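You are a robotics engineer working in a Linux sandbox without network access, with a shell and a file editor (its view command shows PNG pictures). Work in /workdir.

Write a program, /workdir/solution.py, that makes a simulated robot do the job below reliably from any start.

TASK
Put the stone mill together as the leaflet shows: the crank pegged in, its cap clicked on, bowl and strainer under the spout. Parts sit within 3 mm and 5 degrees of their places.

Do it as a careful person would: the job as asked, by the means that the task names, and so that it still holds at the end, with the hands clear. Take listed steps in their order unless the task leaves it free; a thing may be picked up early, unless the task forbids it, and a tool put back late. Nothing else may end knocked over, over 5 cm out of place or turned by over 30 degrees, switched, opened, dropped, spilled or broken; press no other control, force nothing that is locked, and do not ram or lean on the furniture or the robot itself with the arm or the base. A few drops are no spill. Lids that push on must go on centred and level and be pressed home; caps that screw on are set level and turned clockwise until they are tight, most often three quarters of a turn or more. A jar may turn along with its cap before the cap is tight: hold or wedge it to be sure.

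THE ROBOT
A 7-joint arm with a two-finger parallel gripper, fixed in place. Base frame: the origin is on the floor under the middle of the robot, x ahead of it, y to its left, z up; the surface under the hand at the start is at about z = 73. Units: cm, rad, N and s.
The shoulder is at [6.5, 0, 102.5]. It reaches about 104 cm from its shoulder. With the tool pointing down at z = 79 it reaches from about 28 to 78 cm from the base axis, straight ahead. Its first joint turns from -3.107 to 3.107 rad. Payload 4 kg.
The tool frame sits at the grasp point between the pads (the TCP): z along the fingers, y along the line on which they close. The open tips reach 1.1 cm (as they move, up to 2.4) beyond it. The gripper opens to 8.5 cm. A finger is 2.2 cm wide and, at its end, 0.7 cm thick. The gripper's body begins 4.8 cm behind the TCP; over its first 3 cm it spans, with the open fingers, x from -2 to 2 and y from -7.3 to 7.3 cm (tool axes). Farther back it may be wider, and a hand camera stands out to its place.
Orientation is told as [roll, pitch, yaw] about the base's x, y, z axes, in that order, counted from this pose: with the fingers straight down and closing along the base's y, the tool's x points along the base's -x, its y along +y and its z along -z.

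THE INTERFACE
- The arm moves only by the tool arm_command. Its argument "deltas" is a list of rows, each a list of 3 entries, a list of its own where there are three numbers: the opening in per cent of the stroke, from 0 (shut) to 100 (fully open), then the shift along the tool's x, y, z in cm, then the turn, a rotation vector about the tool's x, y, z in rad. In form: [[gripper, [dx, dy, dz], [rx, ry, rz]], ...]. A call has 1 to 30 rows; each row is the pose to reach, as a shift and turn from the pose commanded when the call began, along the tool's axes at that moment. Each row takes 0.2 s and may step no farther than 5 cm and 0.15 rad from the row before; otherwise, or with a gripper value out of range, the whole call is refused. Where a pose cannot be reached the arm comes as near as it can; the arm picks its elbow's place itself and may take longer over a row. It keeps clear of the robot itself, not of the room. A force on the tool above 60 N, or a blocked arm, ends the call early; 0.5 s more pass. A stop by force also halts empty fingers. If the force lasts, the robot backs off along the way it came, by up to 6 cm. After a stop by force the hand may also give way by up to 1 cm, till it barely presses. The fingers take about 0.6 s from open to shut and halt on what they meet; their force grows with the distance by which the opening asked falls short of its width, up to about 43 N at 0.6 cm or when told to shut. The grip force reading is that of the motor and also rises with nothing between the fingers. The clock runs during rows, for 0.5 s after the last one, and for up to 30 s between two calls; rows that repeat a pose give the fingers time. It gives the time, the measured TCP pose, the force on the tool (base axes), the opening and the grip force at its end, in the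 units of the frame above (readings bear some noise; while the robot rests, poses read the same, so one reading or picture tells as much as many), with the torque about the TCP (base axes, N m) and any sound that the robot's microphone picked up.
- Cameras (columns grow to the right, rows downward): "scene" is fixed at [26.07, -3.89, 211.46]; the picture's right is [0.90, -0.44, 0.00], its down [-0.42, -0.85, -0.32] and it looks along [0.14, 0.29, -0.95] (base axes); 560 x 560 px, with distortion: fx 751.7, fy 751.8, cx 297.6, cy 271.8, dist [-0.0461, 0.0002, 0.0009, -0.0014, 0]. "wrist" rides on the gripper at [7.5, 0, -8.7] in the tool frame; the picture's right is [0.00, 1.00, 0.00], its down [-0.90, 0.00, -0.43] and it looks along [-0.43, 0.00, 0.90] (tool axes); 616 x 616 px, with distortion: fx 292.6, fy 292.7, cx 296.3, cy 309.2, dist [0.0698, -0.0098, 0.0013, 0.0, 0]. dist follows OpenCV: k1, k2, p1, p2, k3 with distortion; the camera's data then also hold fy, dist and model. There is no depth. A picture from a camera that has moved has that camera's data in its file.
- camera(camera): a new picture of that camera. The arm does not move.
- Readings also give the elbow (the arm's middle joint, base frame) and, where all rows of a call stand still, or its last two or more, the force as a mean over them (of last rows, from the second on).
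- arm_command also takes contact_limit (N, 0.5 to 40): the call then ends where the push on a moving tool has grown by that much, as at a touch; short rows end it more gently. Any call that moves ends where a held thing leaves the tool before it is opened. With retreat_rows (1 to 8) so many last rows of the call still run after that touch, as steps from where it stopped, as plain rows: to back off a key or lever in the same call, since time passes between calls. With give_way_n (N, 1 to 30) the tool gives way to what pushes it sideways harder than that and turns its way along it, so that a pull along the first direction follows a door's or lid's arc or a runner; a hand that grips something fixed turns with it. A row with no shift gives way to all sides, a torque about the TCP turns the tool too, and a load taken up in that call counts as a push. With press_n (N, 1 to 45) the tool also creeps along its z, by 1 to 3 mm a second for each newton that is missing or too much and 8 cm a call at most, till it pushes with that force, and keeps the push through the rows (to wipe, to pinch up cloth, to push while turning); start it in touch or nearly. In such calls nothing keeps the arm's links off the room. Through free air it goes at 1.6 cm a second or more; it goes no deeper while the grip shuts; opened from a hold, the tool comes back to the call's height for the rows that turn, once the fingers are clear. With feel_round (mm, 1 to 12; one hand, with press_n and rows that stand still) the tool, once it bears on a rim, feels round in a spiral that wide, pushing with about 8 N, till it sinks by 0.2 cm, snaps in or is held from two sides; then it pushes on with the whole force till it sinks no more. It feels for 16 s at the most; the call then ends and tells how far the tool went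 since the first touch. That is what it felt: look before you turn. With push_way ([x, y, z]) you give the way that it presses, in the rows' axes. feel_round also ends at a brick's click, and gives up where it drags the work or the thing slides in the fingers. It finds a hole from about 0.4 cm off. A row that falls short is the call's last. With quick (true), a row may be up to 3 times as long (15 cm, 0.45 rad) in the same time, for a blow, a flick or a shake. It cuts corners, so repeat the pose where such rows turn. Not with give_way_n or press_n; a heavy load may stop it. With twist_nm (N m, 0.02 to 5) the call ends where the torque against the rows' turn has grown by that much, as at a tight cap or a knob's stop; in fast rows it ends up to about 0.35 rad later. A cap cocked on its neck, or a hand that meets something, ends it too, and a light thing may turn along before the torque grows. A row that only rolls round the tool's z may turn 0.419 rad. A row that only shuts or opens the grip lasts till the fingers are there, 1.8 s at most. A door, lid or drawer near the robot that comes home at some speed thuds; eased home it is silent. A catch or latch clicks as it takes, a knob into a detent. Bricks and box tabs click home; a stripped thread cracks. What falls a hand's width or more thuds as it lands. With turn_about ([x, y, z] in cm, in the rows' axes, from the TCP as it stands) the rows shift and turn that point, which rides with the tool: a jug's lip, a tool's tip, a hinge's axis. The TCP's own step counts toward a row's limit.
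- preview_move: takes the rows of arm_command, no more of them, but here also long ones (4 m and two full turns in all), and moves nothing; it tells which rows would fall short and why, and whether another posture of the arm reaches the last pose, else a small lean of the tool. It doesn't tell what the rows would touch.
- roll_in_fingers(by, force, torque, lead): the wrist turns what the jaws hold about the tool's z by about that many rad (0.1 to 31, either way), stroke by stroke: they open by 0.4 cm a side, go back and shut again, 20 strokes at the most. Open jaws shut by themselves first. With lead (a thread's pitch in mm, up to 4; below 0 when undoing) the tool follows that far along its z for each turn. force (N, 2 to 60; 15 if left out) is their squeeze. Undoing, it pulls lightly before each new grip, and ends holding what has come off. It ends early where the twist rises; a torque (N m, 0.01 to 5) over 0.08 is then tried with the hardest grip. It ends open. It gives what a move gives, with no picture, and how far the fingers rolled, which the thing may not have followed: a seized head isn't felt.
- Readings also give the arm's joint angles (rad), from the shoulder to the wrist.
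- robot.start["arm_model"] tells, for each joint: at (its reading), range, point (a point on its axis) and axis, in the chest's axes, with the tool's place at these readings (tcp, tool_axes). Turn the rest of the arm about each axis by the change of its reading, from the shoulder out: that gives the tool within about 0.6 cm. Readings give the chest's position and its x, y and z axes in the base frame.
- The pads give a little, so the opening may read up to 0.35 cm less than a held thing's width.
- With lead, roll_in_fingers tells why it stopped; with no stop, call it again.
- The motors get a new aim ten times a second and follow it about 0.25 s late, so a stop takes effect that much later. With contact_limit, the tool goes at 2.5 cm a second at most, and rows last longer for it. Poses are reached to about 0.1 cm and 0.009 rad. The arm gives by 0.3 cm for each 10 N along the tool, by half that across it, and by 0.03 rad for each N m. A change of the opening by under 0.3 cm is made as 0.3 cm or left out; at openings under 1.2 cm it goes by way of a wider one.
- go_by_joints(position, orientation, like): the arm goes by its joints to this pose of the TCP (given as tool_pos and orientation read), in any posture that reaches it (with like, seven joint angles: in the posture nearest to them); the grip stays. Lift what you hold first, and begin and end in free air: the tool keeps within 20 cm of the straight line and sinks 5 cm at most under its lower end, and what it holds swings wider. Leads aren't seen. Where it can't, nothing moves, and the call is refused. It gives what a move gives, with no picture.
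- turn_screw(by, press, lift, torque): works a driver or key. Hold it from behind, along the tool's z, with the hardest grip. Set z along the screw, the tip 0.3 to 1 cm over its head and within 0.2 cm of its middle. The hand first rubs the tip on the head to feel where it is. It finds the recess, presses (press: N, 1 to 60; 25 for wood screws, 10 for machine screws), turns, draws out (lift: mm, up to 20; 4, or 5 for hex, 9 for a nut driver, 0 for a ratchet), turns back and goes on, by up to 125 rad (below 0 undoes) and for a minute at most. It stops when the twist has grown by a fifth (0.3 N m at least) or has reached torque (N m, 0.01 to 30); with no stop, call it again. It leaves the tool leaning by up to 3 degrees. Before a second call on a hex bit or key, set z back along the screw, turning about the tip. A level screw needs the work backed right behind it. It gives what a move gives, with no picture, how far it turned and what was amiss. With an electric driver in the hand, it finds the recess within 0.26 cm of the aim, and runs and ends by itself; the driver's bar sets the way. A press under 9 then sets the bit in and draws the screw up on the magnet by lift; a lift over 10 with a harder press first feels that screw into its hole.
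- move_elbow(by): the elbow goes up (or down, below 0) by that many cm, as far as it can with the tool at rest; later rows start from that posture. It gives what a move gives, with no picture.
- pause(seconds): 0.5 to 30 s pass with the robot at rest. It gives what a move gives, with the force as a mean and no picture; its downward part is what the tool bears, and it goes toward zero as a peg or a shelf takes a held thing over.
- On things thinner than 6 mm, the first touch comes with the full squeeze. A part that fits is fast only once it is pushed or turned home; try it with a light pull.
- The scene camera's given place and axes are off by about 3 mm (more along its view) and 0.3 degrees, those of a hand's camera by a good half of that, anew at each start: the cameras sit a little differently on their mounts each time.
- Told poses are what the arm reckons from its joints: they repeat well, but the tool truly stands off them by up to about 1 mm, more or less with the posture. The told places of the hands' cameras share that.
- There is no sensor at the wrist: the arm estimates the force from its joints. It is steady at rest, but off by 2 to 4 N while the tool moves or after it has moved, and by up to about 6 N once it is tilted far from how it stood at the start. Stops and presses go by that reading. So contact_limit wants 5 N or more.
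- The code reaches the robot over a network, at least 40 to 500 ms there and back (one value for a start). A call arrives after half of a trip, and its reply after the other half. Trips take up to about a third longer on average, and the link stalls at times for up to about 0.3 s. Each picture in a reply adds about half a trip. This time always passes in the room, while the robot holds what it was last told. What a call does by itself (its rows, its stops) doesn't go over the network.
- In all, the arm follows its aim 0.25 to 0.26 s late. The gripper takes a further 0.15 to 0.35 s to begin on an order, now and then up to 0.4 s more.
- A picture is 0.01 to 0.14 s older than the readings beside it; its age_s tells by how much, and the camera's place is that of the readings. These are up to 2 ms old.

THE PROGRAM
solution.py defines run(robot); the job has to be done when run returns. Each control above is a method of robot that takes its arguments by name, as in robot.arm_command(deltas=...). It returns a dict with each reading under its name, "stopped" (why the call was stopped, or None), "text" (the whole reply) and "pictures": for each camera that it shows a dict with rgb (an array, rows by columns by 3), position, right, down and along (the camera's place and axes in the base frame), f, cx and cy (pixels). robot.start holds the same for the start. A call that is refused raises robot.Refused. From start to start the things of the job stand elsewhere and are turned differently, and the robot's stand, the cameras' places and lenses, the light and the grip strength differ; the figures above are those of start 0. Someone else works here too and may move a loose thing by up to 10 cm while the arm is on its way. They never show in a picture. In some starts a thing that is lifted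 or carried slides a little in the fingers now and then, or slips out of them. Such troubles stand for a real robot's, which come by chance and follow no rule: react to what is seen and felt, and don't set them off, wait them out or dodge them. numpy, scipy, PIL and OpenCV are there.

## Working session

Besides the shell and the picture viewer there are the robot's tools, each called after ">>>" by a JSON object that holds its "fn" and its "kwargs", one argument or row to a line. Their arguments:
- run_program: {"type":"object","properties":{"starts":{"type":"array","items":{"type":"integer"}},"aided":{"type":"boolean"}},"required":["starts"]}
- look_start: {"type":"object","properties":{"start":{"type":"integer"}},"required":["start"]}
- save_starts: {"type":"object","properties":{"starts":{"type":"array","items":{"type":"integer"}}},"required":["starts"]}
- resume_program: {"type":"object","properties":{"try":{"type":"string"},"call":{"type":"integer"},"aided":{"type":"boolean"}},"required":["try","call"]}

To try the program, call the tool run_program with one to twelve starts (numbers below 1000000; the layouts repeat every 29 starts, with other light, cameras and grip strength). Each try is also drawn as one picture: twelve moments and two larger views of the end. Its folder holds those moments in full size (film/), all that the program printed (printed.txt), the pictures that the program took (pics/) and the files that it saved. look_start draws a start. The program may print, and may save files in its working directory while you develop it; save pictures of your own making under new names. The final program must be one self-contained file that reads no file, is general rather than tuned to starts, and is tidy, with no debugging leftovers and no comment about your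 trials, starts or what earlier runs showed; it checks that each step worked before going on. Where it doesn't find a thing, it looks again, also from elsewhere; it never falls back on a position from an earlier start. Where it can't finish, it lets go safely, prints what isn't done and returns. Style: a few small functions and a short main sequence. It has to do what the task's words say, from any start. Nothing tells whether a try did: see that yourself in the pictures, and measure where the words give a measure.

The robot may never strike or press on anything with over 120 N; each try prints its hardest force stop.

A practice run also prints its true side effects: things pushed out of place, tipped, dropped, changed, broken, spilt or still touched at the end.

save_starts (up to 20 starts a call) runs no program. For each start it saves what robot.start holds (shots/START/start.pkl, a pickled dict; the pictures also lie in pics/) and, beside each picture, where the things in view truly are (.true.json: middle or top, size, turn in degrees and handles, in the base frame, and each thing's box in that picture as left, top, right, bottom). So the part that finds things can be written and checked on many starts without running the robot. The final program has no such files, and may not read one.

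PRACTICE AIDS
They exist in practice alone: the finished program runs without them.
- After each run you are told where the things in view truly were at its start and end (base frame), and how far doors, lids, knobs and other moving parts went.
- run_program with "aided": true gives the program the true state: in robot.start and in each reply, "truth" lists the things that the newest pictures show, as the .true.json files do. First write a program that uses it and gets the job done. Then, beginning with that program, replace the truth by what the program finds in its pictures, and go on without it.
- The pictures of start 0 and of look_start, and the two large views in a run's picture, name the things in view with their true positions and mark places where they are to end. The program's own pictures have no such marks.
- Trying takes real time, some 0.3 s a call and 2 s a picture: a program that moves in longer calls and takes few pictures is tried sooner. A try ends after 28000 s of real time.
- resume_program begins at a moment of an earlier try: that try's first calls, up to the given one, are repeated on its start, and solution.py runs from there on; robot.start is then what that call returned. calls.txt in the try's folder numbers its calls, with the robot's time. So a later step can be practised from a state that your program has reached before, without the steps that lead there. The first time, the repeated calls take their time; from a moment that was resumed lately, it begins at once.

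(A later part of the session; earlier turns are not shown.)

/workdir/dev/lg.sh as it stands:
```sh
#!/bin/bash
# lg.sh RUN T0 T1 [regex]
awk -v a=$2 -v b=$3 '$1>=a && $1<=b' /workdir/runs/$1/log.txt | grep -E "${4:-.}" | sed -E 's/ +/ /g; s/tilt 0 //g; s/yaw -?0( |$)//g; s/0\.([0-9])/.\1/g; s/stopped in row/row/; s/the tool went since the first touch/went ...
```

```bash
cd /workdir; ls runs | tail -12; ls runs/034_start78; head -5 runs/034_start78/trace.txt; awk '$1>=205 && $1<=260' runs/034_start78/trace.txt | cut -c1-230 | head -70; cat dev/logged.py
```

```text
032_start95
032_start97
033_start63
034_start71
034_start72
034_start73
034_start74
034_start75
034_start76
034_start77
034_start78
resume.py
calls.txt
dbg0.png
film
film.png
log.txt
looks.pkl
pics
printed.txt
solution.py
trace.txt
0 0.0 [ 33.74  27.94 104.08] F [0. 0. 0.] T [0. 0. 0.] w 8.52  q [ 0.75  0.22 -0.05  1.62  0.01  1.3   2.35]
1 7.7 [ 29.81  22.87 105.82] F [ 2.  -0.9 -1. ] T [0.23 0.31 0.22] w 8.52  q [ 0.72 -0.24 -0.02  2.12 -0.02  0.83  0.03]
2 9.5 [ 29.77  22.81 105.84] F [ 2.   0.1 -0.2] T [0.04 0.35 0.04] w 8.52  q [ 0.72 -0.24 -0.03  2.12 -0.01  0.83  0.01]
3 13.0 [ 19.28  30.01 105.85] F [ 1.9 -0.5  0.2] T [0.31 0.35 0.21] w 8.52  q [ 0.89 -0.25 -0.18  2.11 -0.1   0.84  0.12]
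4 18.4 [ 38.54   5.33 105.65] F [ 2.3  0.  -1.3] T [0.02 0.36 0.01] w 8.52  q [ 0.44 -0.26  0.22  2.13  0.09  0.83 -0.1 ]


import time as _time
SHORT={'mill bed':'bed','bronze bush':'bush','pivot pin':'pin','upper millstone':'stone','crank arm':'crank','locking peg':'peg','crank spindle':'spindle','crank grip':'grip','bean hopper':'hopper','soy milk bowl':'bowl','strainer':'strainer','spindle cap':'cap','peg block':'block'}
LIMIT=1100; TRACE=[]; LOG=[]; IMS=[]; TRUE={}; ARM=[]; VIEWS=[]
def note(*a): LOG.append('%5.0f '%(ARM[0].reply['time_s'] if ARM else 0)+' '.join(('%.2f'%x if isinstance(x,float) else str(x)) for x in a))
def terr(n,pose):
    t=TRUE.get(n)
    if not t or pose is None: return ''
    return 'err %s tilt %d'%(pose(middle(n))-t['centre'],t['tilt'])+(' yaw %.0f'%np.degrees(wrap(pose.yaw-np.radians(t['yaw']))) if n not in ROUND else '')
KNOWN=('time_s','tool_pos','orientation','ft_force','ft_torque','grip_width','gripper_force','joint angles','elbow','chest position','chest axes',"joints allow a turn about the tool's z of",'truth','mean force','stops so far')
_note=Arm.note
def anote(self,reply):
    ARM[:]=[self]; self.reply=reply
    odd=[re.sub(r'(\d\.\d\d)\d+',r'\1',l)[:150] for l in reply['text'].split('\n') if l and not l.startswith(KNOWN) and 'picture' not in l and '.png' not in l]
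    odd=[l.replace('the force on the tool changed by as much as was asked','contact').split('; the commanded')[0] for l in odd]
    if odd and reply['time_s']>0: note('    !',odd,'F',np.array(reply['ft_force']),'z %.1f'%reply['tool_pos'][2],'w',reply['grip_width'])
    TRACE.append('%d %.1f %s F %s T %s w %.2f %s'%(len(TRACE),reply['time_s'],np.array(reply['tool_pos']),np.array(reply['ft_force']),np.array(reply['ft_torque']),reply['grip_width'],odd or '')+' q %s'%np.array(reply['joint angles']))
    if reply['time_s']>LIMIT: raise Failure('dev time limit')
    _note(self,reply)
Arm.note=anote
class Spy:
    def __init__(s,r): s.r=r
    def __getattr__(s,k): return getattr(s.r,k)
    def camera(s,**k):
        reply=s.r.camera(**k)
        for t in reply.get('truth') or []:
            if t['name'] in SHORT: TRUE[SHORT[t['name']]]=t
        return reply
def wrapfn(name,after):
    f=globals()[name]
    def g(*a,**k):
        r=f(*a,**k); after(r,*a,**k); return r
    globals()[name]=g
def pic(view,n,pose,bench,label):
    if pose is not None: IMS.append(show(view,SHAPES[n],pose,220,bench.solids(without=n),'%s %s %.0f'%(label,n,ARM[0].reply['time_s'])))
LAST={}
wrapfn('judge',lambda r,views,n,*a,**k: LAST.__setitem__(n,max(r.score,LAST.get(n,0))))
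def score(n): return 's%.2f'%LAST.pop(n,-1)
def nearest(views,pose): return min(views,key=lambda v:np.linalg.norm(v.project(pose.p)-[300,220]))
def a_detect(r,bench,views,n,*a,**k):
    LAST.clear()
    if r.score<.6 or len(views)!=5 or r.pose.tilt>.05: note('detect',n,r.pose,r.score,terr(n,r.pose)); r.pose and pic(nearest(views,r.pose),n,r.pose,bench,'det')
wrapfn('detect',a_detect)
def a_refit(r,bench,views,n,pose,shift):
    if not STOCK and len(views)==1 and shift==.5 and (r.score>.45 or LAST.get('v') is not views): LAST.clear(); LAST['v']=views; note('  hover',n,r.pose,r.score,'moved %.2f'%apart(n,pose,r.pose),terr(n,r.pose)); pic(views[0],n,r.pose,bench,'hov')
wrapfn('refit',a_refit)
STOCK=[]; _stock=take_stock
def take_stock(bench,views,but=None):
    STOCK.append(1); _stock(bench,views,but); STOCK.clear(); LAST.clear()
    if bench.lost: note('  stock: lost',[(n,terr(n,bench.poses[n])) for n in bench.lost])
wrapfn('make_plan',lambda r,bench,part: note('plan',part.name,r.cost,'lean %.0f'%np.degrees(np.pi-(r.pose*r.grasp).tilt),'w',r.width,'target',r.target,'shift',r.shift,'q',np.array(ARM[0].reply['joint angles'])))
def a_take(r,arm,bench,part,plan): note('  took',part.name,'w',arm.width,'short %.2f'%(arm.pose.p-(plan.pose*plan.grasp).p)[2]); LAST['held']=arm.held
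wrapfn('take',a_take)
def a_held(r,arm,bench,view,part):
    d=LAST.get('held',arm.held); LAST['held']=arm.held; n=part.name
    note('  held',n,score(n),'slid',arm.held(UP*part.tips)-d(UP*part.tips),np.degrees(turn_of(arm.held.R@d.R.T)).round(1),'misfit',np.array(misfit(bench,part)) if part.parent in bench.poses else '',terr(n,bench.poses[n])); pic(view,n,bench.poses[n],bench,'held')
wrapfn('measure_held',a_held)
MILL=[]
def a_mill(r,bench,view,n): MILL.append(n+' '+score(n)+(' '+terr(n,bench.poses[n]) if TRUE else ''))
wrapfn('measure_mill',a_mill)
_aim=aim
def aim(*a):
    try: return _aim(*a)
    finally: note('    mill',' | '.join(MILL)); MILL.clear()
wrapfn('push_in',lambda r,arm,bench,part,goal: note('  pushed',part.name,r,'left %.2f'%((goal.p-arm.pose.p)@bench.poses[part.parent].R@part.way),'F',np.array(arm.reply['ft_force'])))
def a_place(r,bench,views,part):
    n=part.name; old=bench.poses[n]; bench.poses[n]=r.pose; note('  in_place',n,r.score,'misfit',np.array(misfit(bench,part)),terr(n,r.pose),' | '.join(MILL)); bench.poses[n]=old; MILL.clear(); LAST.clear(); pic(nearest(views,r.pose),n,r.pose,bench,'in')
wrapfn('in_place',a_place)
wrapfn('review',lambda r,arm,bench: note('  reviewed; to do',[p.name for p in bench.to_do()][:3],bench.lost))
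wrapfn('click_cap',lambda r,arm: note('  clicked',arm.clicked))
_swing=Arm.swing
def aswing(self,goal):
    q=self.reply['joint angles']
    try: _swing(self,goal)
    except Exception as e: note('  swing refused',str(e)[:200]); raise
    note('  swing',np.array(q),np.array(self.reply['joint angles']))
Arm.swing=aswing
_raise=Arm.raise_elbow
def araise(self):
    q=self.reply['joint angles']; p=self.pose; _raise(self)
    if q is not self.reply['joint angles']: note('  elbow',np.array(q),np.array(self.reply['joint angles']),self.pose.p-p.p)
Arm.raise_elbow=araise
def rel():
    if not TRUE: return ''
    b=TRUE['bed']; y=np.radians(b['yaw']); o=upright(np.array(b['centre'])-5.5*heading(y),y).inv()
    return 'true %s y%.0f pin t%d'%(o(TRUE['stone']['centre'])[:2],np.degrees(wrap(np.radians(TRUE['stone']['yaw'])-y)),min(TRUE['pin']['tilt'],180-TRUE['pin']['tilt']))
def a_steer(r,arm,bench): note('  steered',np.array(misfit(bench,PART['stone'])),rel(),' | '.join(MILL)); MILL.clear()
wrapfn('steer_stone',a_steer); wrapfn('centre_stone',a_steer)
import pickle as _pickle
BENCH=[]; LOOKS=[]
_binit=Bench.__init__
def binit(self): _binit(self); BENCH[:]=[self]
Bench.__init__=binit
def flat(p): return p and (p.p,p.R)
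_picture=Arm.picture
def apicture(self):
    r=_picture(self); b=BENCH[0]
    LOOKS.append(dict(t=self.reply['time_s'],tool=flat(self.pose),width=self.width,held=flat(self.held),poses={n:flat(p) for n,p in b.poses.items()},seats=[p.name for p in PARTS if p.name in b.mounted],site=flat(b.site),true=dict(TRUE)))
    return r
Arm.picture=apicture
_print=print
def print(*a): note('##',*a); _print('%.0f'%ARM[0].reply['time_s'],*a)
_run=run
def run(robot):
    t0=_time.process_time()
    try: _run(Spy(robot))
    finally:
        note('cpu',_time.process_time()-t0)
        b=BENCH[0]; _pickle.dump(dict(looks=LOOKS,mount=flat(ARM[0].mount),table=flat(b.table),half=b.half_length,azimuth=b.azimuth,ground=b.ground.astype('f2'),poses={n:flat(p) for n,p in b.poses.items()}),open('looks.pkl','wb'))
        open('trace.txt','w').write('\n'.join(TRACE)+'\n')
        open('log.txt','w').write('\n'.join(LOG)+'\n')
        for k in range(0,len(IMS),40): cv2.imwrite('dbg%d.png'%(k//40),tile(IMS[k:k+40],8))
```

```bash
cd /workdir; W=170 dev/lg.sh 034_start78 0 200 | head -120
```

```text
 8 swing [ .75 .22 -.05 1.62 .01 1.3 2.35] [ .72 -.24 -.02 2.12 -.02 .83 .03]
 30 plan bush 2.01 lean 0 w 2.00 target None shift None q [ 1.01 .29 -.08 1.58 .04 .84 -.04]
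 59 hover bush (48.49 53.88 72.93 yaw 51.7 tilt .5) .79 moved .16 err [ .1 -.01 -.07] tilt 0
 68 took bush w 1.96 short .01
 74 held bush s.81 slid [-.05 0. -.02] [-0. 0. 0.] misfit [3.4 .08 .01] err [ .07 .02 -.09] tilt 0
 74 mill bed s.88 err [.2 .04 .03] | bed s.87 err [.2 .04 .03] 
 78 held bush s.79 slid [ 0. 0. -.01] [-0. .4 0. ] misfit [1.93 .04 0. ] err [ .15 -.05 -.06] tilt 0
 78 mill bed s.84 err [.19 .04 .02] 
 86 ! ['row 15: contact'] F [ .2 -1.1 -.1] z 87.2 w 1.96
 86 held bush s.77 slid [-.01 .01 0. ] [-0. .1 0. ] misfit [-.05 .01 .01] err [ .08 -.06 -.05] tilt 0
 86 pushed bush True left -.05 F [ .2 -1.1 -.1]
 92 in_place bush .78 misfit [-.28 .13 0. ] err [ .02 -.18 -.27] bed s.88 err [.18 .04 .03] 
 92 plan pin .02 lean 0 w 1.00 target None shift None q [ .93 .71 .01 1.22 -0. 1.21 -.08]
 103 hover pin (14.82 47.99 73.30 yaw 86.8 tilt .1) .60 moved .13 err [ .12 .08 -.1 ] tilt 0
 113 took pin w 1.00 short -.03
 115 inject: slip pin 6 16 [26.25 48.32 86.98] mill [4.29 45.09 73.01]
 118 ## pin: injected slip
 136 detect pin (24.17 48.53 73.48 yaw 156.8 tilt 89.9) .38 err [ .08 .21 -.02] tilt 90
 136 in_place pin .00 misfit [0. 0. 0.] err [18.3 -3.83 12.11] tilt 90 bed s.77 err [.18 .05 .03] | bush s.68 err [ .1 -.03 .01] tilt 0
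 162 detect pin (21.94 47.65 73.01 yaw -.0 tilt .0) .50 err [-.06 -1.35 1.71] tilt 90
 162 in_place pin .00 misfit [0. 0. 0.] err [18.31 -3.85 12.09] tilt 90 bed s.71 err [.17 .02 .01] | bush s.62 err [ .11 -.05 -.01] tilt 0
 188 in_place bush .75 misfit [-.1 .05 0. ] err [ .1 -.05 -.13] bed s.91 err [ .17 .01 -.01] 
 188 reviewed; to do ['pin', 'stone', 'crank'] set()
 188 plan pin .01 lean 0 w 1.00 target None shift None q [ 1.03 .09 .06 2.07 -.01 .54 .01]
 200 hover pin (22.02 47.86 73.01 yaw 7.7 tilt .3) .01 moved .22 err [ .02 -1.15 1.71] tilt 90
 200 detect pin (24.07 48.30 73.51 yaw 172.1 tilt 9.0) .45 err [0. .05 .01] tilt 90
 200 plan pin 6.69 lean 22 w 1.00 target (24.00 53.00 73.01 yaw 18.0 tilt .0) shift None q [ 1.24 .7 -.01 1.62 .01 .82 -.02]
```

```bash
cd /workdir; awk '$2>=195 && $2<=260' runs/034_start78/trace.txt | sed 's/out of reach.*rad).\]/OOR/' | cut -c1-200 | head -70
```

```text
45 199.5 [21.82 47.55 82.28] F [ 1.2 -1.4 -1.6] T [0.22 0.2  0.17] w 8.52  q [ 1.24  0.7  -0.01  1.62  0.01  0.82 -0.02]
46 208.0 [21.12 49.31 88.58] F [ 2.3 -0.7 -1.7] T [-0.1   0.16  0.1 ] w 8.52  q [ 1.37  0.72 -0.22  1.45  0.56  1.18  0.98]
47 214.4 [21.05 49.34 78.9 ] F [ 1.9 -1.  -0.7] T [0.02 0.12 0.05] w 8.52  q [ 1.39  0.86 -0.18  1.52  0.63  0.99  0.87]
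48 219.7 [21.94 49.08 88.66] F [ 0.8  0.2 -0.7] T [-0.16  0.06  0.05] w 8.52  q [ 1.33  0.71 -0.25  1.47  0.59  1.16  1.03]
49 225.6 [21.85 49.07 80.26] F [ 1.2  0.8 -0.7] T [-0.24  0.16  0.02] w 8.52  q [ 1.38  0.83 -0.17  1.54  0.63  0.98  0.94]
50 229.7 [21.87 49.06 80.25] F [ 2.3  0.3 -0.6] T [-0.17  0.38  0.03] w 2.57  q [ 1.38  0.83 -0.17  1.55  0.64  0.97  0.93]
51 232.5 [21.8  49.18 78.98] F [ 0.9 -0.2 -0.1] T [-0.22 -0.1  -0.06] w 2.60 ['OOR q [1.45 1.42 0.12 0.42 0.23 2.05 1.65]
52 233.9 [21.83 49.14 79.17] F [ 0.6 -1.4 -0.2] T [-0.02 -0.14 -0.03] w 2.60  q [1.45 1.42 0.12 0.43 0.23 2.05 1.65]
53 235.7 [21.83 49.13 79.18] F [ 0.6 -1.3 -0.2] T [-0.03 -0.13 -0.02] w 4.00  q [1.45 1.42 0.12 0.43 0.23 2.05 1.65]
54 237.2 [21.88 49.27 81.81] F [-0.3 -1.3 -0.6] T [-0.19 -0.17  0.  ] w 3.96 ['OOR q [1.48 1.36 0.28 0.47 0.1  2.05 1.71]
55 239.3 [21.86 49.27 81.78] F [-0.3 -1.4 -0.6] T [-0.2  -0.16  0.01] w 8.52  q [1.48 1.36 0.28 0.47 0.1  2.05 1.71]
56 240.7 [21.81 49.14 83.28] F [ 0.8 -2.4 -1.3] T [-0.12 -0.11 -0.11] w 8.52 ['OOR q [ 1.52  1.34  0.45  0.49 -0.03  2.05  1.76]
57 242.1 [21.82 49.14 83.25] F [ 0.7 -2.4 -1.5] T [-0.13 -0.12 -0.1 ] w 8.52  q [ 1.52  1.34  0.45  0.49 -0.02  2.05  1.76]
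58 243.3 [21.82 49.02 84.33] F [-0.7 -2.8 -2.8] T [-0.21 -0.21  0.07] w 8.52 ['OOR q [ 1.52  1.32  0.45  0.51 -0.02  2.05  1.77]
59 244.7 [21.83 49.05 84.42] F [-0.8 -1.9 -1.4] T [-0.17 -0.27  0.16] w 8.52  q [ 1.52  1.32  0.45  0.51 -0.02  2.05  1.77]
60 246.1 [21.8  49.24 85.75] F [-0.2 -1.3 -0.5] T [-0.15 -0.3   0.02] w 8.52 ['OOR q [ 1.55  1.3   0.55  0.53 -0.09  2.05  1.81]
61 247.5 [21.82 49.24 85.76] F [-0.2 -1.2 -0.6] T [-0.14 -0.3  -0.02] w 8.52  q [ 1.55  1.3   0.55  0.53 -0.09  2.05  1.81]
62 248.7 [21.85 49.31 86.88] F [ 0.5 -1.1 -1.5] T [-0.32 -0.02 -0.06] w 8.52 ['OOR q [ 1.55  1.27  0.53  0.53 -0.07  2.05  1.81]
63 250.1 [21.84 49.32 86.89] F [ 0.1 -1.6 -2.5] T [-0.41 -0.08 -0.01] w 8.52  q [ 1.55  1.28  0.53  0.53 -0.07  2.06  1.81]
64 251.4 [21.84 49.27 87.84] F [-0.1 -0.2 -0.7] T [-0.25 -0.1  -0.09] w 8.52 ['OOR q [ 1.55  1.25  0.53  0.55 -0.06  2.05  1.81]
65 252.8 [21.83 49.28 87.84] F [ 0.  -0.2 -0.8] T [-0.26 -0.08 -0.1 ] w 8.52  q [ 1.55  1.25  0.53  0.55 -0.06  2.05  1.81]
66 254.0 [21.88 49.3  88.73] F [ 0.7 -3.1 -2.4] T [-0.12 -0.16 -0.12] w 8.52 ['OOR q [ 1.55  1.23  0.53  0.55 -0.06  2.05  1.82]
67 255.4 [21.88 49.31 88.73] F [ 0.8 -3.  -2.6] T [-0.15 -0.16 -0.11] w 8.52  q [ 1.55  1.23  0.53  0.55 -0.06  2.05  1.82]
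68 256.8 [21.88 49.46 89.89] F [ 0.2 -2.6 -1.1] T [-0.1  -0.04  0.03] w 8.52 ['OOR q [ 1.57  1.22  0.58  0.56 -0.08  2.05  1.84]
```

View /workdir/runs/034_start78/dbg0.png

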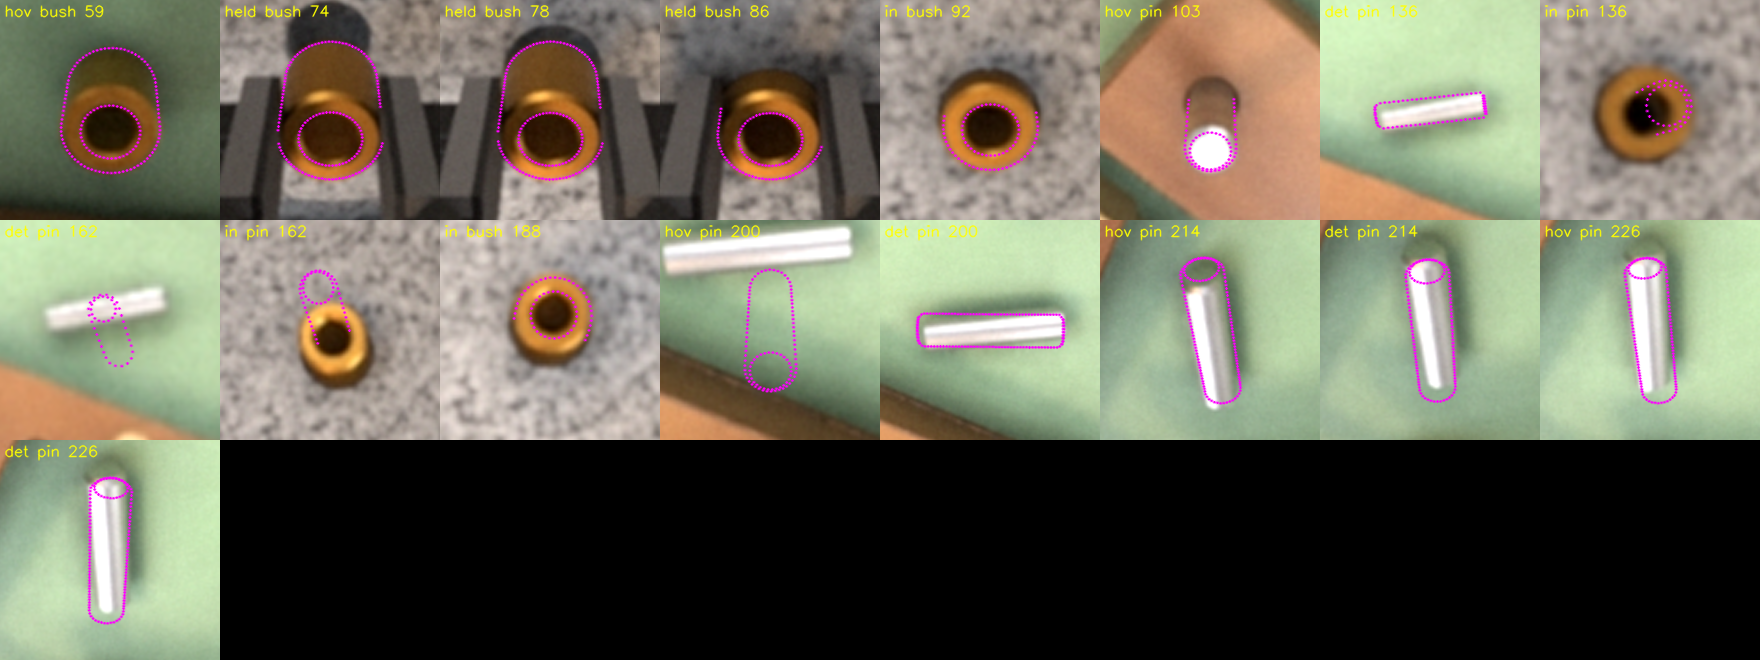

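```bash
cd /workdir; cp -r src /tmp/src_034; cat dev/sub.py; cat dev/build.sh; cat dev/inject.py; cat dev/resume.py; cat src/c_vision.py
```

```text
def sub(f,a,b):
    import glob
    f=glob.glob('/workdir/src/%s_*.py'%f)[0] if len(f)==1 else f
    s=open(f).read(); assert s.count(a)==1,(f,a,s.count(a)); open(f,'w').write(s.replace(a,b))
#!/bin/bash
cd /workdir; cat src/*.py dev/draw.py dev/logged.py > solution.py
if [ -n "$1" ]; then cat dev/inject.py >> solution.py; echo "$1" >> solution.py; fi
python3 -m py_compile solution.py
_insert=insert
def insert(arm,bench,part):
    todo=DROP.get(part.name)
    if not todo: return _insert(arm,bench,part)
    how=DROP.pop(part.name); relief=bench.relief(without=part.name)
    if how[0]=='board':     # lay it along the bed's board, this far from it
        rest=resting_poses(part.name)[how[2]]; bed=bench.poses['bed']; side=np.sign(bed.inv()(SHOULDER)[1])
        half=np.abs(rest(corners(part.name))[:,1]).max(); best=None
        spots=[bed([x,side*(8.8+half+2.0),0]) for x in range(-4,16,2)]; spots.sort(key=lambda s:-sum(map_at(relief.gaps(TABLE+.3),s+bed.R@X*d-bed.R@Y*-side*2).clip(None,4) for d in (-4,0,4)))
        for spot in spots:
            ts=[e for yaw in (0,np.pi) for e in equivalents(part.name,upright([*spot[:2],TABLE],bed.yaw+yaw)*rest,True)]
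            best=cheapest(Plan(effort(bench,relief,t*arm.held.inv()+UP*2.2,arm.width,2),t) for t in ts)
            if best.pose: break
        note('inject: board',best.pose)
        t=best.pose+bed.R@Y*-side*(2.0-how[1])
        travel(arm,bench,t*arm.held.inv()+UP*2.2,part.name); arm.grip(arm.width+1); bench.poses[part.name]=t
        raise Trouble('injected lay')
    h,lean=how; spot=free_spots(bench,relief,arm.pose.p)[0]
    travel(arm,bench,hand(spot+UP*(h+4),to_polar(Pose(spot))[1]+(spot[0]*7%2-1),np.radians(lean)),part.name)
    arm.grip(OPEN); bench.poses[part.name]=Pose(spot)
    raise Trouble('injected drop')
import random as _random
SLIPS=[]; _carry=carry_to_mill; _follow=Arm.follow; ARMED=[]
def carry_to_mill(arm,bench,part):
    if part.name in SLIPS: SLIPS.remove(part.name); ARMED.append(part.name)
    return _carry(arm,bench,part)
def afollow(self,poses,**o):
    if not ARMED: return _follow(self,poses,**o)
    n=ARMED.pop(); poses=between(self.pose,poses[0],4.5)+poses[1:]; k=_random.randrange(1,len(poses)); note('inject: slip',n,k,len(poses),poses[k].p,'mill',BENCH[0].poses['bed'].p)
    if k>20: _follow(self,poses[:k-10]); poses=between(self.pose,poses[k-10],4.5)[-1:]+poses[k-9:]; k=10
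    poses=(poses+poses[-1:]*4)[:k+3]; wide=min(100,(self.width+.6)/OPEN*100); held=self.held; self.held=None
    self.note(self.robot.arm_command(deltas=[[0. if i<k-1 else float(wide),s.p.tolist(),turn_of(s.R).tolist()] for i,s in enumerate(self.pose.inv()*p for p in poses)]))
    self.held=held; self.reply={**self.reply,'stopped':'the held thing left the tool'}
    raise Trouble('injected slip')
Arm.follow=afollow
_letgo=let_go; TROUBLES=Counter()
def let_go(arm,bench,part):
    TROUBLES[part.name]+=1
    if TROUBLES[part.name]>5: raise Failure('dev: too many troubles')
    _letgo(arm,bench,part)
"""resume.py RUN T [lost,names] [extra code]: build solution.py that restores the bench of the look at time T; prints the call to resume from."""
import sys,pickle,base64,zlib,subprocess
run,T=sys.argv[1],float(sys.argv[2]); lost=sys.argv[3].split(',') if len(sys.argv)>3 and sys.argv[3] else []
D=pickle.load(open(f'/workdir/runs/{run}/looks.pkl','rb')); k=max(i for i,l in enumerate(D['looks']) if l['t']<=T+.6); l=D['looks'][k]
calls=[c.split() for c in open(f'/workdir/runs/{run}/calls.txt')]; cams=[c for c in calls if 'camera' in c]
cam=min(cams,key=lambda c:abs(float(c[1])-l['t']-.2))
S=dict(l=l,mount=D['mount'],table=D['table'],half=D['half'],azimuth=D['azimuth'],ground=D['ground'],lost=lost); l.pop('true')
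subprocess.run(['/workdir/dev/build.sh']+sys.argv[4:5])
open('/workdir/solution.py','a').write('''
import base64,zlib
S=_pickle.loads(zlib.decompress(base64.b64decode(%r)))
def survey(arm,b):
    l=S['l']; arm.mount=Pose(*S['mount']); b.table=Pose(*S['table']); b.half_length=S['half']; b.azimuth=S['azimuth']; b.ground=S['ground'].astype('f4')
    b.poses={n:Pose(*p) for n,p in l['poses'].items()}; b.mounted|=set(l['seats']); b.site=Pose(*l['site']); b.lost=set(S['lost'])
_run2=run
class Again(Spy): pass
def run(robot):
    r=Spy(robot); r.start={**robot.pause(seconds=.5),'pictures':robot.camera(camera='wrist')['pictures']}; _run2(r)
'''%base64.b64encode(zlib.compress(pickle.dumps(S))))
print(run,cam,'held' if l['held'] else '',l['t'])
# ---------------------------------------------------------------- measuring in pictures

# Each material's stretch, and its width, in the plane of log(R/G) and log(B/G) counted from the table's green.
COLOURS = {"table": ((0, -0.04), (0, 0.04), 0.045), "grey": ((0.15, 0.27), (0.22, 0.18), 0.04),
           "blue": ((0.03, 0.42), (-0.25, 0.65), 0.09), "pale": ((0.28, -0.03), (0.45, -0.27), 0.045),
           "wood": ((0.44, 0.03), (0.62, -0.28), 0.04), "bronze": ((0.42, -0.42), (0.5, -1.1), 0.1),
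           "red": ((0.62, 0.16), (0.95, -0.05), 0.1)}


class View:
    """A picture of the wrist camera, with the tool's pose and opening as it was taken."""

    def __init__(self, picture, tool, mount, width):
        self.rgb = picture["rgb"].astype(np.float32)
        self.tool, self.eye = tool, tool * mount
        self.focal = np.array([picture["f"], picture["fy"]])
        self.centre = np.array([picture["cx"], picture["cy"]])
        self.dist = np.array(picture["dist"], float)
        self.blinds = [(solid, tool) for solid in gripper(round(width, 1))[:7]]

    @cached_property
    def chances(self):
        """For each material, a picture of the chance that a pixel shows it."""
        light = np.log(cv2.GaussianBlur(self.rgb, (0, 0), 0.7) + 6)
        tint = light[..., ::2] - light[..., 1:2]
        green = (tint[..., 0] < -0.02) & (tint[..., 1] < -0.12) & (light[..., 1] > 3.5)
        tint -= np.median(tint[green], 0) if green.mean() > 0.01 else (-0.13, -0.28)
        likely = {}
        for name, (start, end, width) in COLOURS.items():
            off, along = tint - np.float32(start), np.float32(end) - np.float32(start)
            off -= (off @ along / (along @ along)).clip(0, 1)[..., None] * along
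            likely[name] = (1 + (off ** 2).sum(2) / (6 * width ** 2)) ** -4
        total = sum(likely.values()) + 0.01
        chances = {name: value / total for name, value in likely.items()}
        bright = light.mean(2)
        darker = cv2.resize(cv2.medianBlur((bright[::4, ::4] * 40).astype(np.uint8), 25), bright.shape) / 40 - bright
        chances["dark"] = np.float32((darker - 0.3) / 0.4).clip(0, 1)
        patches = ndimage.label(chances["red"] > 0.5)[0]
        chances["card"] = np.float32((patches > 0) & (np.bincount(patches.ravel())[patches] > 10000))
        if chances["card"].any():
            duller = np.average(light[..., 0], weights=chances["card"]) - light[..., 0]
            chances["red"] *= 1 - chances["card"] * (1.6 - 4 * duller).clip(0, 1)
        chances["grey"] += chances["blue"] * (bright > 5.1)
        stony = np.percentile(bright[chances["grey"] >= 0.5 * chances["grey"].max()], 90)
        chances["gleam"] = cv2.dilate(chances["grey"] * (7 * (bright - stony) - 0.7).clip(0, 1), np.ones((3, 3)))
        chances["steel"] = chances["grey"]
        return chances

    def flat(self, points):
        local = (points - self.eye.p) @ self.eye.R
        return local[..., :2] / np.maximum(local[..., 2:], 0.1)

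    def project(self, points):
        x, y = np.moveaxis(self.flat(points), -1, 0)
        k1, k2, p1, p2 = self.dist[:4]
        r = np.minimum(x * x + y * y, 4)
        gain = 1 + k1 * r + k2 * r * r
        return np.stack([x * gain + 2 * p1 * x * y + p2 * (r + 2 * x * x),
                         y * gain + p1 * (r + 2 * y * y) + 2 * p2 * x * y], -1) * self.focal + self.centre

    def sees(self, points, others=()):
        """Which points are in the picture, and behind neither the gripper nor the others."""
        pixels = self.project(points)
        seen = ((pixels > 4) & (pixels < len(self.rgb) - 5)).all(1)
        for solid, pose in self.blinds + list(others):
            back = pose.inv()
            seen &= ~solid.hides(back(self.eye.p), back(points), 0.02)
        return seen


def sample(image, pixels):
    pixels = pixels.astype(np.float32)
    return cv2.remap(image, pixels[..., 0], pixels[..., 1], cv2.INTER_CUBIC, borderMode=cv2.BORDER_REPLICATE)


def lookup(image, pixels):
    """The image at these pixels, and whether they lie in it."""
    index = np.rint(pixels).astype(int)
    kept = index.clip(0, len(image) - 1)
    return image[kept[..., 1], kept[..., 0]], (kept == index).all(-1)


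def contour(points, flat):
    """Evenly spaced points round the outline of convex points that project to flat, and its outward normals."""
    order = cv2.convexHull(flat.astype(np.float32), returnPoints=False)[:, 0]
    order = np.r_[order, order[0]]
    run = np.r_[0, np.cumsum(np.linalg.norm(np.diff(flat[order], axis=0), axis=1))] + 1e-9
    at = np.linspace(0, run[-1], int(np.clip(run[-1] / 1.5, 16, 300)), endpoint=False)
    before, here, after = (np.column_stack([np.interp((at + d) % run[-1], run, c) for c in np.c_[points, flat][order].T])
                           for d in (-1, 0, 1))
    along = unit((after - before)[:, 3:])
    return here[:, :3], np.c_[along[:, 1], -along[:, 0]]


def outline(view, shape, pose, others=()):
    """The points of a thing's edges that the view shows, their normals and the colour within them."""
    found, eye = [], pose.inv()(view.eye.p)
    for piece in list(shape.solids) + list(shape.marks):
        solid = isinstance(piece, Solid)
        points = piece.points if solid else piece
        points, normals = contour(points, view.flat(pose(points)) * view.focal)
        nearer = points + 0.15 * unit(eye - points)
        keep = view.sees(pose(nearer), others)
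        for own in shape.solids:
            if own is not piece:
                keep &= ~own.hides(eye, nearer, 0.0)
                if solid and own.colour == piece.colour:
                    keep &= ~own.hides(eye, points + 3 * unit(points - eye), 0.03)
        found.append((points[keep], normals[keep], np.full(keep.sum(), piece.colour if solid else None, object)))
    return [np.concatenate(column) for column in zip(*found)]


def nearest_edges(view, pixels, normals, colours, reach):
    """Offset along each normal to the likeliest edge, best one where the colour ends, and that edge's strength."""
    steps = np.arange(-reach - 1.5, reach + 1.6, 0.5)
    lines = pixels[:, None] + steps[:, None] * normals[:, None]
    strips = ndimage.gaussian_filter1d(sample(view.rgb, lines), 1.5, axis=0)
    own = np.zeros(lines.shape[:2])
    for colour in set(colours) - {None}:
        own[colours == colour] = sample(view.chances[colour], lines[colours == colour])
    ending = -7.5 * ndimage.gaussian_filter1d(own, 3, axis=1, order=1, mode="nearest")
    slope = 2 * ndimage.gaussian_filter1d(strips, 1.2, axis=1, order=1)
    grey = slope.mean(2, keepdims=True)
    edge = np.sqrt(grey[..., 0] ** 2 + 4 * ((slope - grey) ** 2).sum(2))
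    if reach > 8:
        edge = 10 * ending.clip(0)
    peaks = edge * (edge == ndimage.maximum_filter1d(edge, 3, axis=1))
    peaks[:, :2] = peaks[:, -2:] = 0
    appeal = np.sqrt(peaks) * (1 + 2 * ending.clip(-0.25, 1)) * np.exp(-0.5 * (steps / reach) ** 2)
    best = appeal.argmax(1).clip(1, len(steps) - 2)
    rows = np.arange(len(best))
    a, b, c = (edge[rows, best + d] for d in (-1, 0, 1))
    return steps[best] + 0.25 * np.clip((a - c) / (a - 2 * b + c - 1e-6), -1, 1), peaks[rows, best]


def fit(views, shape, pose, slack, others=(), reaches=(8, 5, 3, 2, 2)):
    """Lays a thing's outline onto the pictures' edges.

    The rows of slack are the shifts and turns that the pose is likely to be off by.
    Returns the pose and the share of the outline that has an edge under it.
    """
    slack = np.diag(slack) if np.ndim(slack) == 1 else np.array(slack)
    amounts = np.zeros(len(slack))
    for reach in reaches:
        now, rows = pose.nudged(amounts @ slack), []
        for view in views:
            points, normals, colours = outline(view, shape, now, others)
            if len(points) >= 8:
                pixels = view.project(now(points))
                moves = [((view.project(now.nudged(s * 1e-3)(points)) - pixels) * normals).sum(1) * 1e3
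                         for s in slack]
                rows.append(np.column_stack(moves + list(nearest_edges(view, pixels, normals, colours, reach))))
        if not rows:
            return pose, 0.0
        rows = np.vstack(rows)
        moves, offsets, trust = rows[:, :-2], rows[:, -2], np.minimum(rows[:, -1] / 6, 1) ** 2
        step = np.zeros(len(slack))
        for scale in reach / np.arange(1, 5):
            weighted = moves.T * trust / (1 + ((offsets - moves @ step) / scale) ** 2) ** 2 / 4
            step = np.linalg.solve(weighted @ moves + np.eye(len(slack)), weighted @ offsets - amounts)
        amounts += step
    return pose.nudged(amounts @ slack), float(np.mean((trust > 0.3) & (abs(offsets - moves @ step) < 1)))


def calibrate(pictures, mount, width):
    """The wrist camera's true place on the tool, from where it shows the open finger pads."""
    views = [View(picture, Pose(), mount, width) for picture in pictures]
    for view in views:
        view.blinds = [(Solid([[x, side * (width / 2 + y), z] for x in (-wide, wide) for y in (near, 2) for z in span]),
                        Pose()) for side in (-1, 1)
                       for wide, near, span in ((1.2, 0.6, (0.1, -3)), (1.3, -0.1, (-2.4, -4)))]
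    pose, _ = fit(views, Shape(gripper(width)[:2]), Pose(), [0.3, 0.3, 0.4, 0.003, 0.003, 0.003])
    return pose.inv() * mount
```

```bash
cd /workdir; for r in 71 72 73; do echo == $r; W=150 dev/lg.sh 034_start$r 0 2000 '##|inject|left the tool' ; done
```

```text
== 71
 113 inject: slip pin 8 19 [35.23 36.51 87.51] mill [51.63 33.99 73.11]
 116 ## pin: injected slip
 458 inject: slip peg 10 15 [43.76 39.55 97.18] mill [51.59 34.06 73.18]
 462 ## peg: injected slip
 554 ! ['row 22: the held thing left the tool'] F [ .4 1.6 -.7] z 79.8 w .00
 554 ## peg: it slipped out of the fingers
 711 inject: slip spindle 1 14 [28.55 29.13 85.53] mill [51.63 34.02 73.11]
 713 ## spindle: injected slip
 814 inject: slip grip 15 22 [4.95 37.44 99.65] mill [51.63 33.98 73.09]
 819 ## grip: injected slip
 936 ## cap: it is not where it was
 1243 ## The mill is put together.
== 72
 72 inject: slip bush 4 14 [43.69 26.83 86.55] mill [45.09 41.73 72.99]
 74 ## bush: injected slip
 115 ## bush: the fingers did not close on it
 180 ## bush: it is not where it was
 366 inject: slip stone 2 34 [32.98 56.63 81.59] mill [45.14 41.7 73.08]
 369 ## stone: injected slip
 493 inject: slip crank 14 26 [42.24 33.8 95.42] mill [45.13 41.72 73.04]
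 497 ## crank: injected slip
 775 inject: slip spindle 1 14 [33.59 32. 86.17] mill [45.11 41.72 73.07]
 777 ## spindle: injected slip
 1135 ! ['row 6: the held thing left the tool'] F [-.1 -1. .9] z 79.5 w .00
 1135 ## strainer: it slipped out of the fingers
 1203 ! ['row 6: the held thing left the tool'] F [-.1 .2 -.2] z 79.5 w .00
 1203 ## strainer: it slipped out of the fingers
 1319 ## The mill is put together.
== 73
 89 ## pin: these have been moved: block
 299 inject: slip crank 10 53 [38.71 3.14 85.76] mill [45.55 42.32 73.07]
 302 ## crank: injected slip
 480 ! ['heard: thud', 'row 11: the held thing left the tool'] F [ .2 -.1 -1.7] z 95.4 w .00
 480 ## crank: it slipped out of the fingers
 698 inject: slip peg 9 12 [41.45 45.06 98.54] mill [45.39 42.22 73.18]
 701 ## peg: injected slip
 762 ## peg: the fingers cannot get at it
 832 ## peg: the fingers cannot get at it
 894 ## peg: the fingers cannot get at it
 957 ## peg: the fingers cannot get at it
 1020 ## peg: the fingers cannot get at it
 1020 ## Stopped, as dev: too many troubles. Not done: peg, spindle, grip, cap, hopper, bowl, strainer.
```

```bash
cd /workdir; W=190 dev/lg.sh 034_start72 1090 1320 | head -70; echo; W=190 dev/lg.sh 034_start71 500 560; echo; W=190 dev/lg.sh 034_start73 420 485
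```

```text
 1094 held bowl s.78 slid [.03 .09 .2 ] [-.3 -.2 0. ] misfit [2.38 4.17 .01] err [ .09 .06 -.05] tilt 2
 1094 mill bed s.69 err [ .05 .2 -.04] | bed s.71 err [ .05 .21 -.05] 
 1097 held bowl s.85 slid [-0. .01 -0. ] [-0. -0. -0.] misfit [.99 2.44 0. ] err [ .07 .08 -.04] tilt 2
 1097 mill bed s.69 err [ .07 .17 -.02] 
 1104 held bowl s.91 slid [ .01 -0. -.15] [ .4 -.3 0. ] misfit [.05 .14 .01] err [.07 .11 .05] tilt 0
 1104 pushed bowl True left -.12 F [ .6 -.5 2.5]
 1110 in_place bowl .95 misfit [-.03 .12 .01] err [.04 .11 .06] bed s.74 err [.07 .16 .06] 
 1110 plan strainer .94 lean 0 w 1.60 target None shift None q [ .3 .83 -.2 1.3 -.03 1. -.07]
 1124 hover strainer (54.94 -1.93 73.01 yaw 57.6 tilt .2) .96 moved .22 err [ .04 -.06 .09] 
 1133 took strainer w 1.59 short -.02
 1135 ! ['row 6: the held thing left the tool'] F [-.1 -1. .9] z 79.5 w .00
 1135 ## strainer: it slipped out of the fingers
 1157 detect strainer (55.25 -1.38 72.96 yaw 56.1 tilt .1) .95 err [.08 .06 .03] 
 1157 in_place strainer .01 misfit [.23 .15 .01] err [ .93 31.02 3.99] yaw -99 bed s.38 err [ .11 .23 -.04] | bowl s.70 err [-.02 .14 -.01] tilt 0
 1172 in_place bowl .98 misfit [-.05 .11 0. ] err [-.06 .15 .05] bed s.91 err [.02 .16 .08] 
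 1172 in_place hopper 1.00 misfit [-.09 .02 .01] err [.01 .09 .01] bed s.92 err [.03 .16 .08] | stone s.89 err [.02 .13 .09] yaw 1
 1172 in_place peg 1.00 misfit [-.02 .11 .01] err [-.04 .08 .11] bed s.92 err [.02 .16 .08] | stone s.89 err [.03 .13 .09] yaw 2
 1172 reviewed; to do ['strainer'] set()
 1172 plan strainer .87 lean 0 w 1.60 target None shift None q [ .63 .13 -.27 2.03 .09 .54 -.09]
 1191 hover strainer (55.22 -1.52 73.01 yaw 56.1 tilt .1) .98 moved .15 err [ .05 -.07 .08] 
 1200 took strainer w 1.59 short -.06
 1203 ! ['row 6: the held thing left the tool'] F [-.1 .2 -.2] z 79.5 w .00
 1203 ## strainer: it slipped out of the fingers
 1224 detect strainer (55.72 -.84 72.97 yaw 55.3 tilt .1) .93 err [.06 .09 .05] 
 1224 in_place strainer .01 misfit [.23 .15 .01] err [ .44 3.54 3.99] yaw -98 bed s.40 err [ .1 .27 -.04] | bowl s.78 err [-0. .16 -.01] tilt 0
 1240 in_place bowl .97 misfit [-.08 .11 0. ] err [-.05 .13 .02] bed s.91 err [.04 .15 .07] 
 1240 in_place hopper 1.00 misfit [-.1 .07 0. ] err [ .02 .08 -.02] bed s.92 err [.03 .15 .07] | stone s.86 err [.03 .12 .08] yaw 3
 1240 in_place peg 1.00 misfit [-.02 .18 .01] err [-.04 .05 .1 ] bed s.92 err [.03 .15 .07] | stone s.84 err [.03 .12 .08] yaw 3
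 1240 reviewed; to do ['strainer'] set()
 1240 plan strainer .88 lean 0 w 1.60 target None shift None q [ .64 .13 -.26 2.04 .09 .53 -.08]
 1260 hover strainer (55.69 -.96 73.03 yaw 55.2 tilt .1) .99 moved .14 err [ .05 -.03 .1 ] 
 1268 took strainer w 1.59 short .03
 1282 held strainer s.84 slid [-.03 -.01 .76] [-.3 -6.5 -.1] misfit [3.36 4.21 .11] err [-.04 .02 -.02] tilt 6 yaw 1
 1282 mill bed s1.00 err [-0. .1 .03] | bed s1.00 err [.02 .08 .03] | bowl s1.00 err [-.04 .04 .06] tilt 0
 1286 held strainer s.97 slid [-.03 0. -.02] [-0. 1. .1] misfit [2.64 2.48 .02] err [-.01 .01 .04] tilt 1 
 1286 mill bed s.99 err [-.01 .11 .05] | bowl s.99 err [-.06 .07 .08] tilt 0
 1294 held strainer s.96 slid [-.01 -0. -.01] [-.1 .6 -0. ] misfit [.05 .1 .02] err [-.01 .01 -.02] 
 1294 pushed strainer True left .01 F [-1. -1.1 4.5]
 1301 in_place strainer .90 misfit [.09 .15 .01] err [-.03 .03 .15] bed s.82 err [.01 .07 .06] | bowl s.00 err [ .07 -.06 .09] tilt 0
 1319 in_place strainer .89 misfit [-.06 .11 .01] err [0. .08 .03] yaw -1 bed s.94 err [.04 .15 .08] | bowl s.02 err [.09 .01 .11] tilt 0
 1319 in_place hopper 1.00 misfit [-.11 .11 0. ] err [ .02 .09 -.01] bed s.92 err [.04 .14 .08] | stone s.87 err [.03 .12 .1 ] yaw 4
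 1319 in_place peg 1.00 misfit [-.02 .24 .01] err [-.04 .04 .11] bed s.92 err [.04 .14 .08] | stone s.87 err [.03 .12 .1 ] yaw 4
 1319 reviewed; to do [] set()
 1319 ## The mill is put together.
 1319 cpu 177.16

 508 hover peg (47.20 48.41 73.38 yaw 54.9 tilt 82.1) 1.00 moved .16 err [-.08 -.05 -.02] tilt 82
 517 took peg w 1.57 short -.00
 520 held peg s1.00 slid [ .08 -.02 .01] [ 0. -.8 .1] misfit [-11.95 18.3 1.45] err [-.15 -.13 -.07] tilt 82
 531 plan peg 3.07 lean 14 w 1.58 target (36.00 51.00 73.00 yaw -22.5 tilt .0) shift None q [ .92 .94 -.23 1.19 .22 1.01 .01]
 540 hover peg (36.20 49.03 73.39 yaw 67.2 tilt 82.2) 1.00 moved .04 err [-.08 -.12 -.02] tilt 83
 549 took peg w 1.57 short .04
 554 ! ['row 22: the held thing left the tool'] F [ .4 1.6 -.7] z 79.8 w .00
 554 ## peg: it slipped out of the fingers

 425 took crank w 2.59 short .04
 442 elbow [ .62 1.72 -1.66 .66 .81 1.46 1.57] [ .68 1.48 -.81 .67 -.07 1.35 1.87] [-.03 .02 .03]
 442 held crank s.82 slid [ .04 .01 -.05] [ 0. -2.7 .1] misfit [22.11 11.8 .52] err [.04 .09 .07] tilt 176 
 446 ! ['row 4: contact'] F [-2. -2.7 1.6] z 75.3 w 2.59
 451 plan crank .67 lean 0 w 2.60 target None shift None q [ .66 1.46 -.84 .67 -.1 1.39 1.85]
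 467 hover crank (26.20 62.87 73.05 yaw -22.8 tilt .2) .93 moved .26 err [ .2 -.03 .03] tilt 180 
 475 took crank w 2.59 short .06
 480 ! ['heard: thud', 'row 11: the held thing left the tool'] F [ .2 -.1 -1.7] z 95.4 w .00
 480 ## crank: it slipped out of the fingers
```

```bash
cd /workdir; for r in runs/02[5-9]_* runs/03*; do [ -f $r/log.txt ] && echo -n "$(basename $r) " && grep -A3 "took strainer" $r/log.txt | grep -E "took strainer|held strainer|left the tool" | head -2 | sed -E 's/misfit.*//; s/ +/ /g' | tr '\n' '|' ; echo; done | grep took | cut -c1-170; grep -l "strainer: it slipped" runs/*/log.txt
```

```text
025_start40  516 took strainer w 1.60 short 0.03| 524 held strainer s0.92 slid [ 0.08 -0.02 0.02] [-0.3 -0.7 -0.2] |
025_start42  499 took strainer w 1.60 short 0.02| 512 held strainer s0.98 slid [ 0.01 0.01 -0.02] [-0.1 -0. 0. ] |
025_start43  488 took strainer w 1.60 short -0.06| 502 held strainer s0.79 slid [-0.01 -0.01 0.06] [-0.5 -0.8 0.2] |
025_start45  458 took strainer w 1.60 short -0.00| 464 held strainer s0.81 slid [-0.05 -0.04 0. ] [-0.1 0.1 -0.2] |
025_start46  647 took strainer w 1.59 short 0.01| 654 held strainer s0.84 slid [ 0.14 -0. -0.05] [-0.3 0.2 0. ] |
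025_start48  499 took strainer w 1.59 short -0.07| 513 held strainer s0.84 slid [0.11 0.01 0.04] [-0.3 0. 0.1] |
026_start52  598 took strainer w 1.60 short -0.00| 605 held strainer s0.84 slid [ 0.1 -0.02 0.03] [ 0.1 -0.4 -0.2] |
026_start53  541 took strainer w 1.60 short -0.05| 568 held strainer s1.00 slid [0. 0. 0.] [0. 0. 0.] |
026_start54  476 took strainer w 1.60 short -0.02| 487 held strainer s0.83 slid [-0.09 0. 0. ] [-0.2 -0.8 -0.1] |
029_start54  1155 took strainer w 1.60 short 0.03| 1213 took strainer w 1.60 short -0.02|
030_start53  1567 took strainer w 1.60 short -0.07| 1634 took strainer w 1.60 short -0.04|
031_start55  655 took strainer w 1.60 short 0.01| 665 held strainer s0.83 slid [-0.07 0. 0.02] [-0.4 -0.4 0.1] |
031_start56  592 took strainer w 1.60 short -0.02| 598 held strainer s0.82 slid [ 0.12 -0.01 -0.01] [-0.2 0.4 -0.1] |
031_start57  623 took strainer w 1.60 short -0.01| 629 held strainer s0.86 slid [0.03 0.06 0.02] [-0.2 0.1 0.5] |
031_start59  604 took strainer w 1.61 short -0.03| 614 held strainer s0.77 slid [-0.02 0.01 -0.03] [-0.2 0.1 0.2] |
031_start60  639 took strainer w 1.60 short 0.02| 650 held strainer s0.85 slid [-0.01 0.01 0.03] [-0.2 -0.2 0.1] |
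031_start61  967 took strainer w 1.59 short -0.03| 977 held strainer s0.85 slid [0. 0.03 0.44] [-0.3 -3.6 0.2] |
032_start67  610 took strainer w 1.60 short -0.04| 626 held strainer s0.85 slid [-0.02 0.03 0.03] [-0.1 -0. 0.2] |
032_start69  625 took strainer w 1.60 short 0.06| 632 held strainer s0.94 slid [-0.03 0.01 0.02] [0.1 0.7 0.2] |
032_start70  590 took strainer w 1.59 short -0.06| 620 held strainer s0.91 slid [0. 0. 0.] [0. 0. 0.] |
032_start95  569 took strainer w 1.59 short -0.03| 575 held strainer s0.85 slid [0.07 0.03 0.02] [-0.1 -0.1 0.2] |
032_start97  612 took strainer w 1.60 short -0.01| 626 held strainer s0.83 slid [-0. -0.03 0.03] [-0.2 -0. -0.2] |
033_start63  833 took strainer w 1.60 short -0.04| 844 held strainer s0.90 slid [-0.13 0.01 0.03] [ 0. -0.4 -0. ] |
034_start71  1194 took strainer w 1.59 short -0.04| 1208 held strainer s0.88 slid [0.07 0. 0.6 ] [-0.1 -6. -0. ] |
034_start72  1133 took strainer w 1.59 short -0.02| 1135 ! ['stopped in row 6: the held thing left the tool'] F [-0.1 -1. 0.9] z 79.5 w 0.00|
034_start74  891 took strainer w 1.60 short 0.04| 898 held strainer s0.82 slid [0.08 0.03 0.43] [-0.2 -3. 0.1] |
034_start75  817 took strainer w 1.60 short -0.02| 884 took strainer w 1.60 short 0.01|
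runs/017_start31/log.txt
runs/019_start66/log.txt
runs/034_start72/log.txt
```

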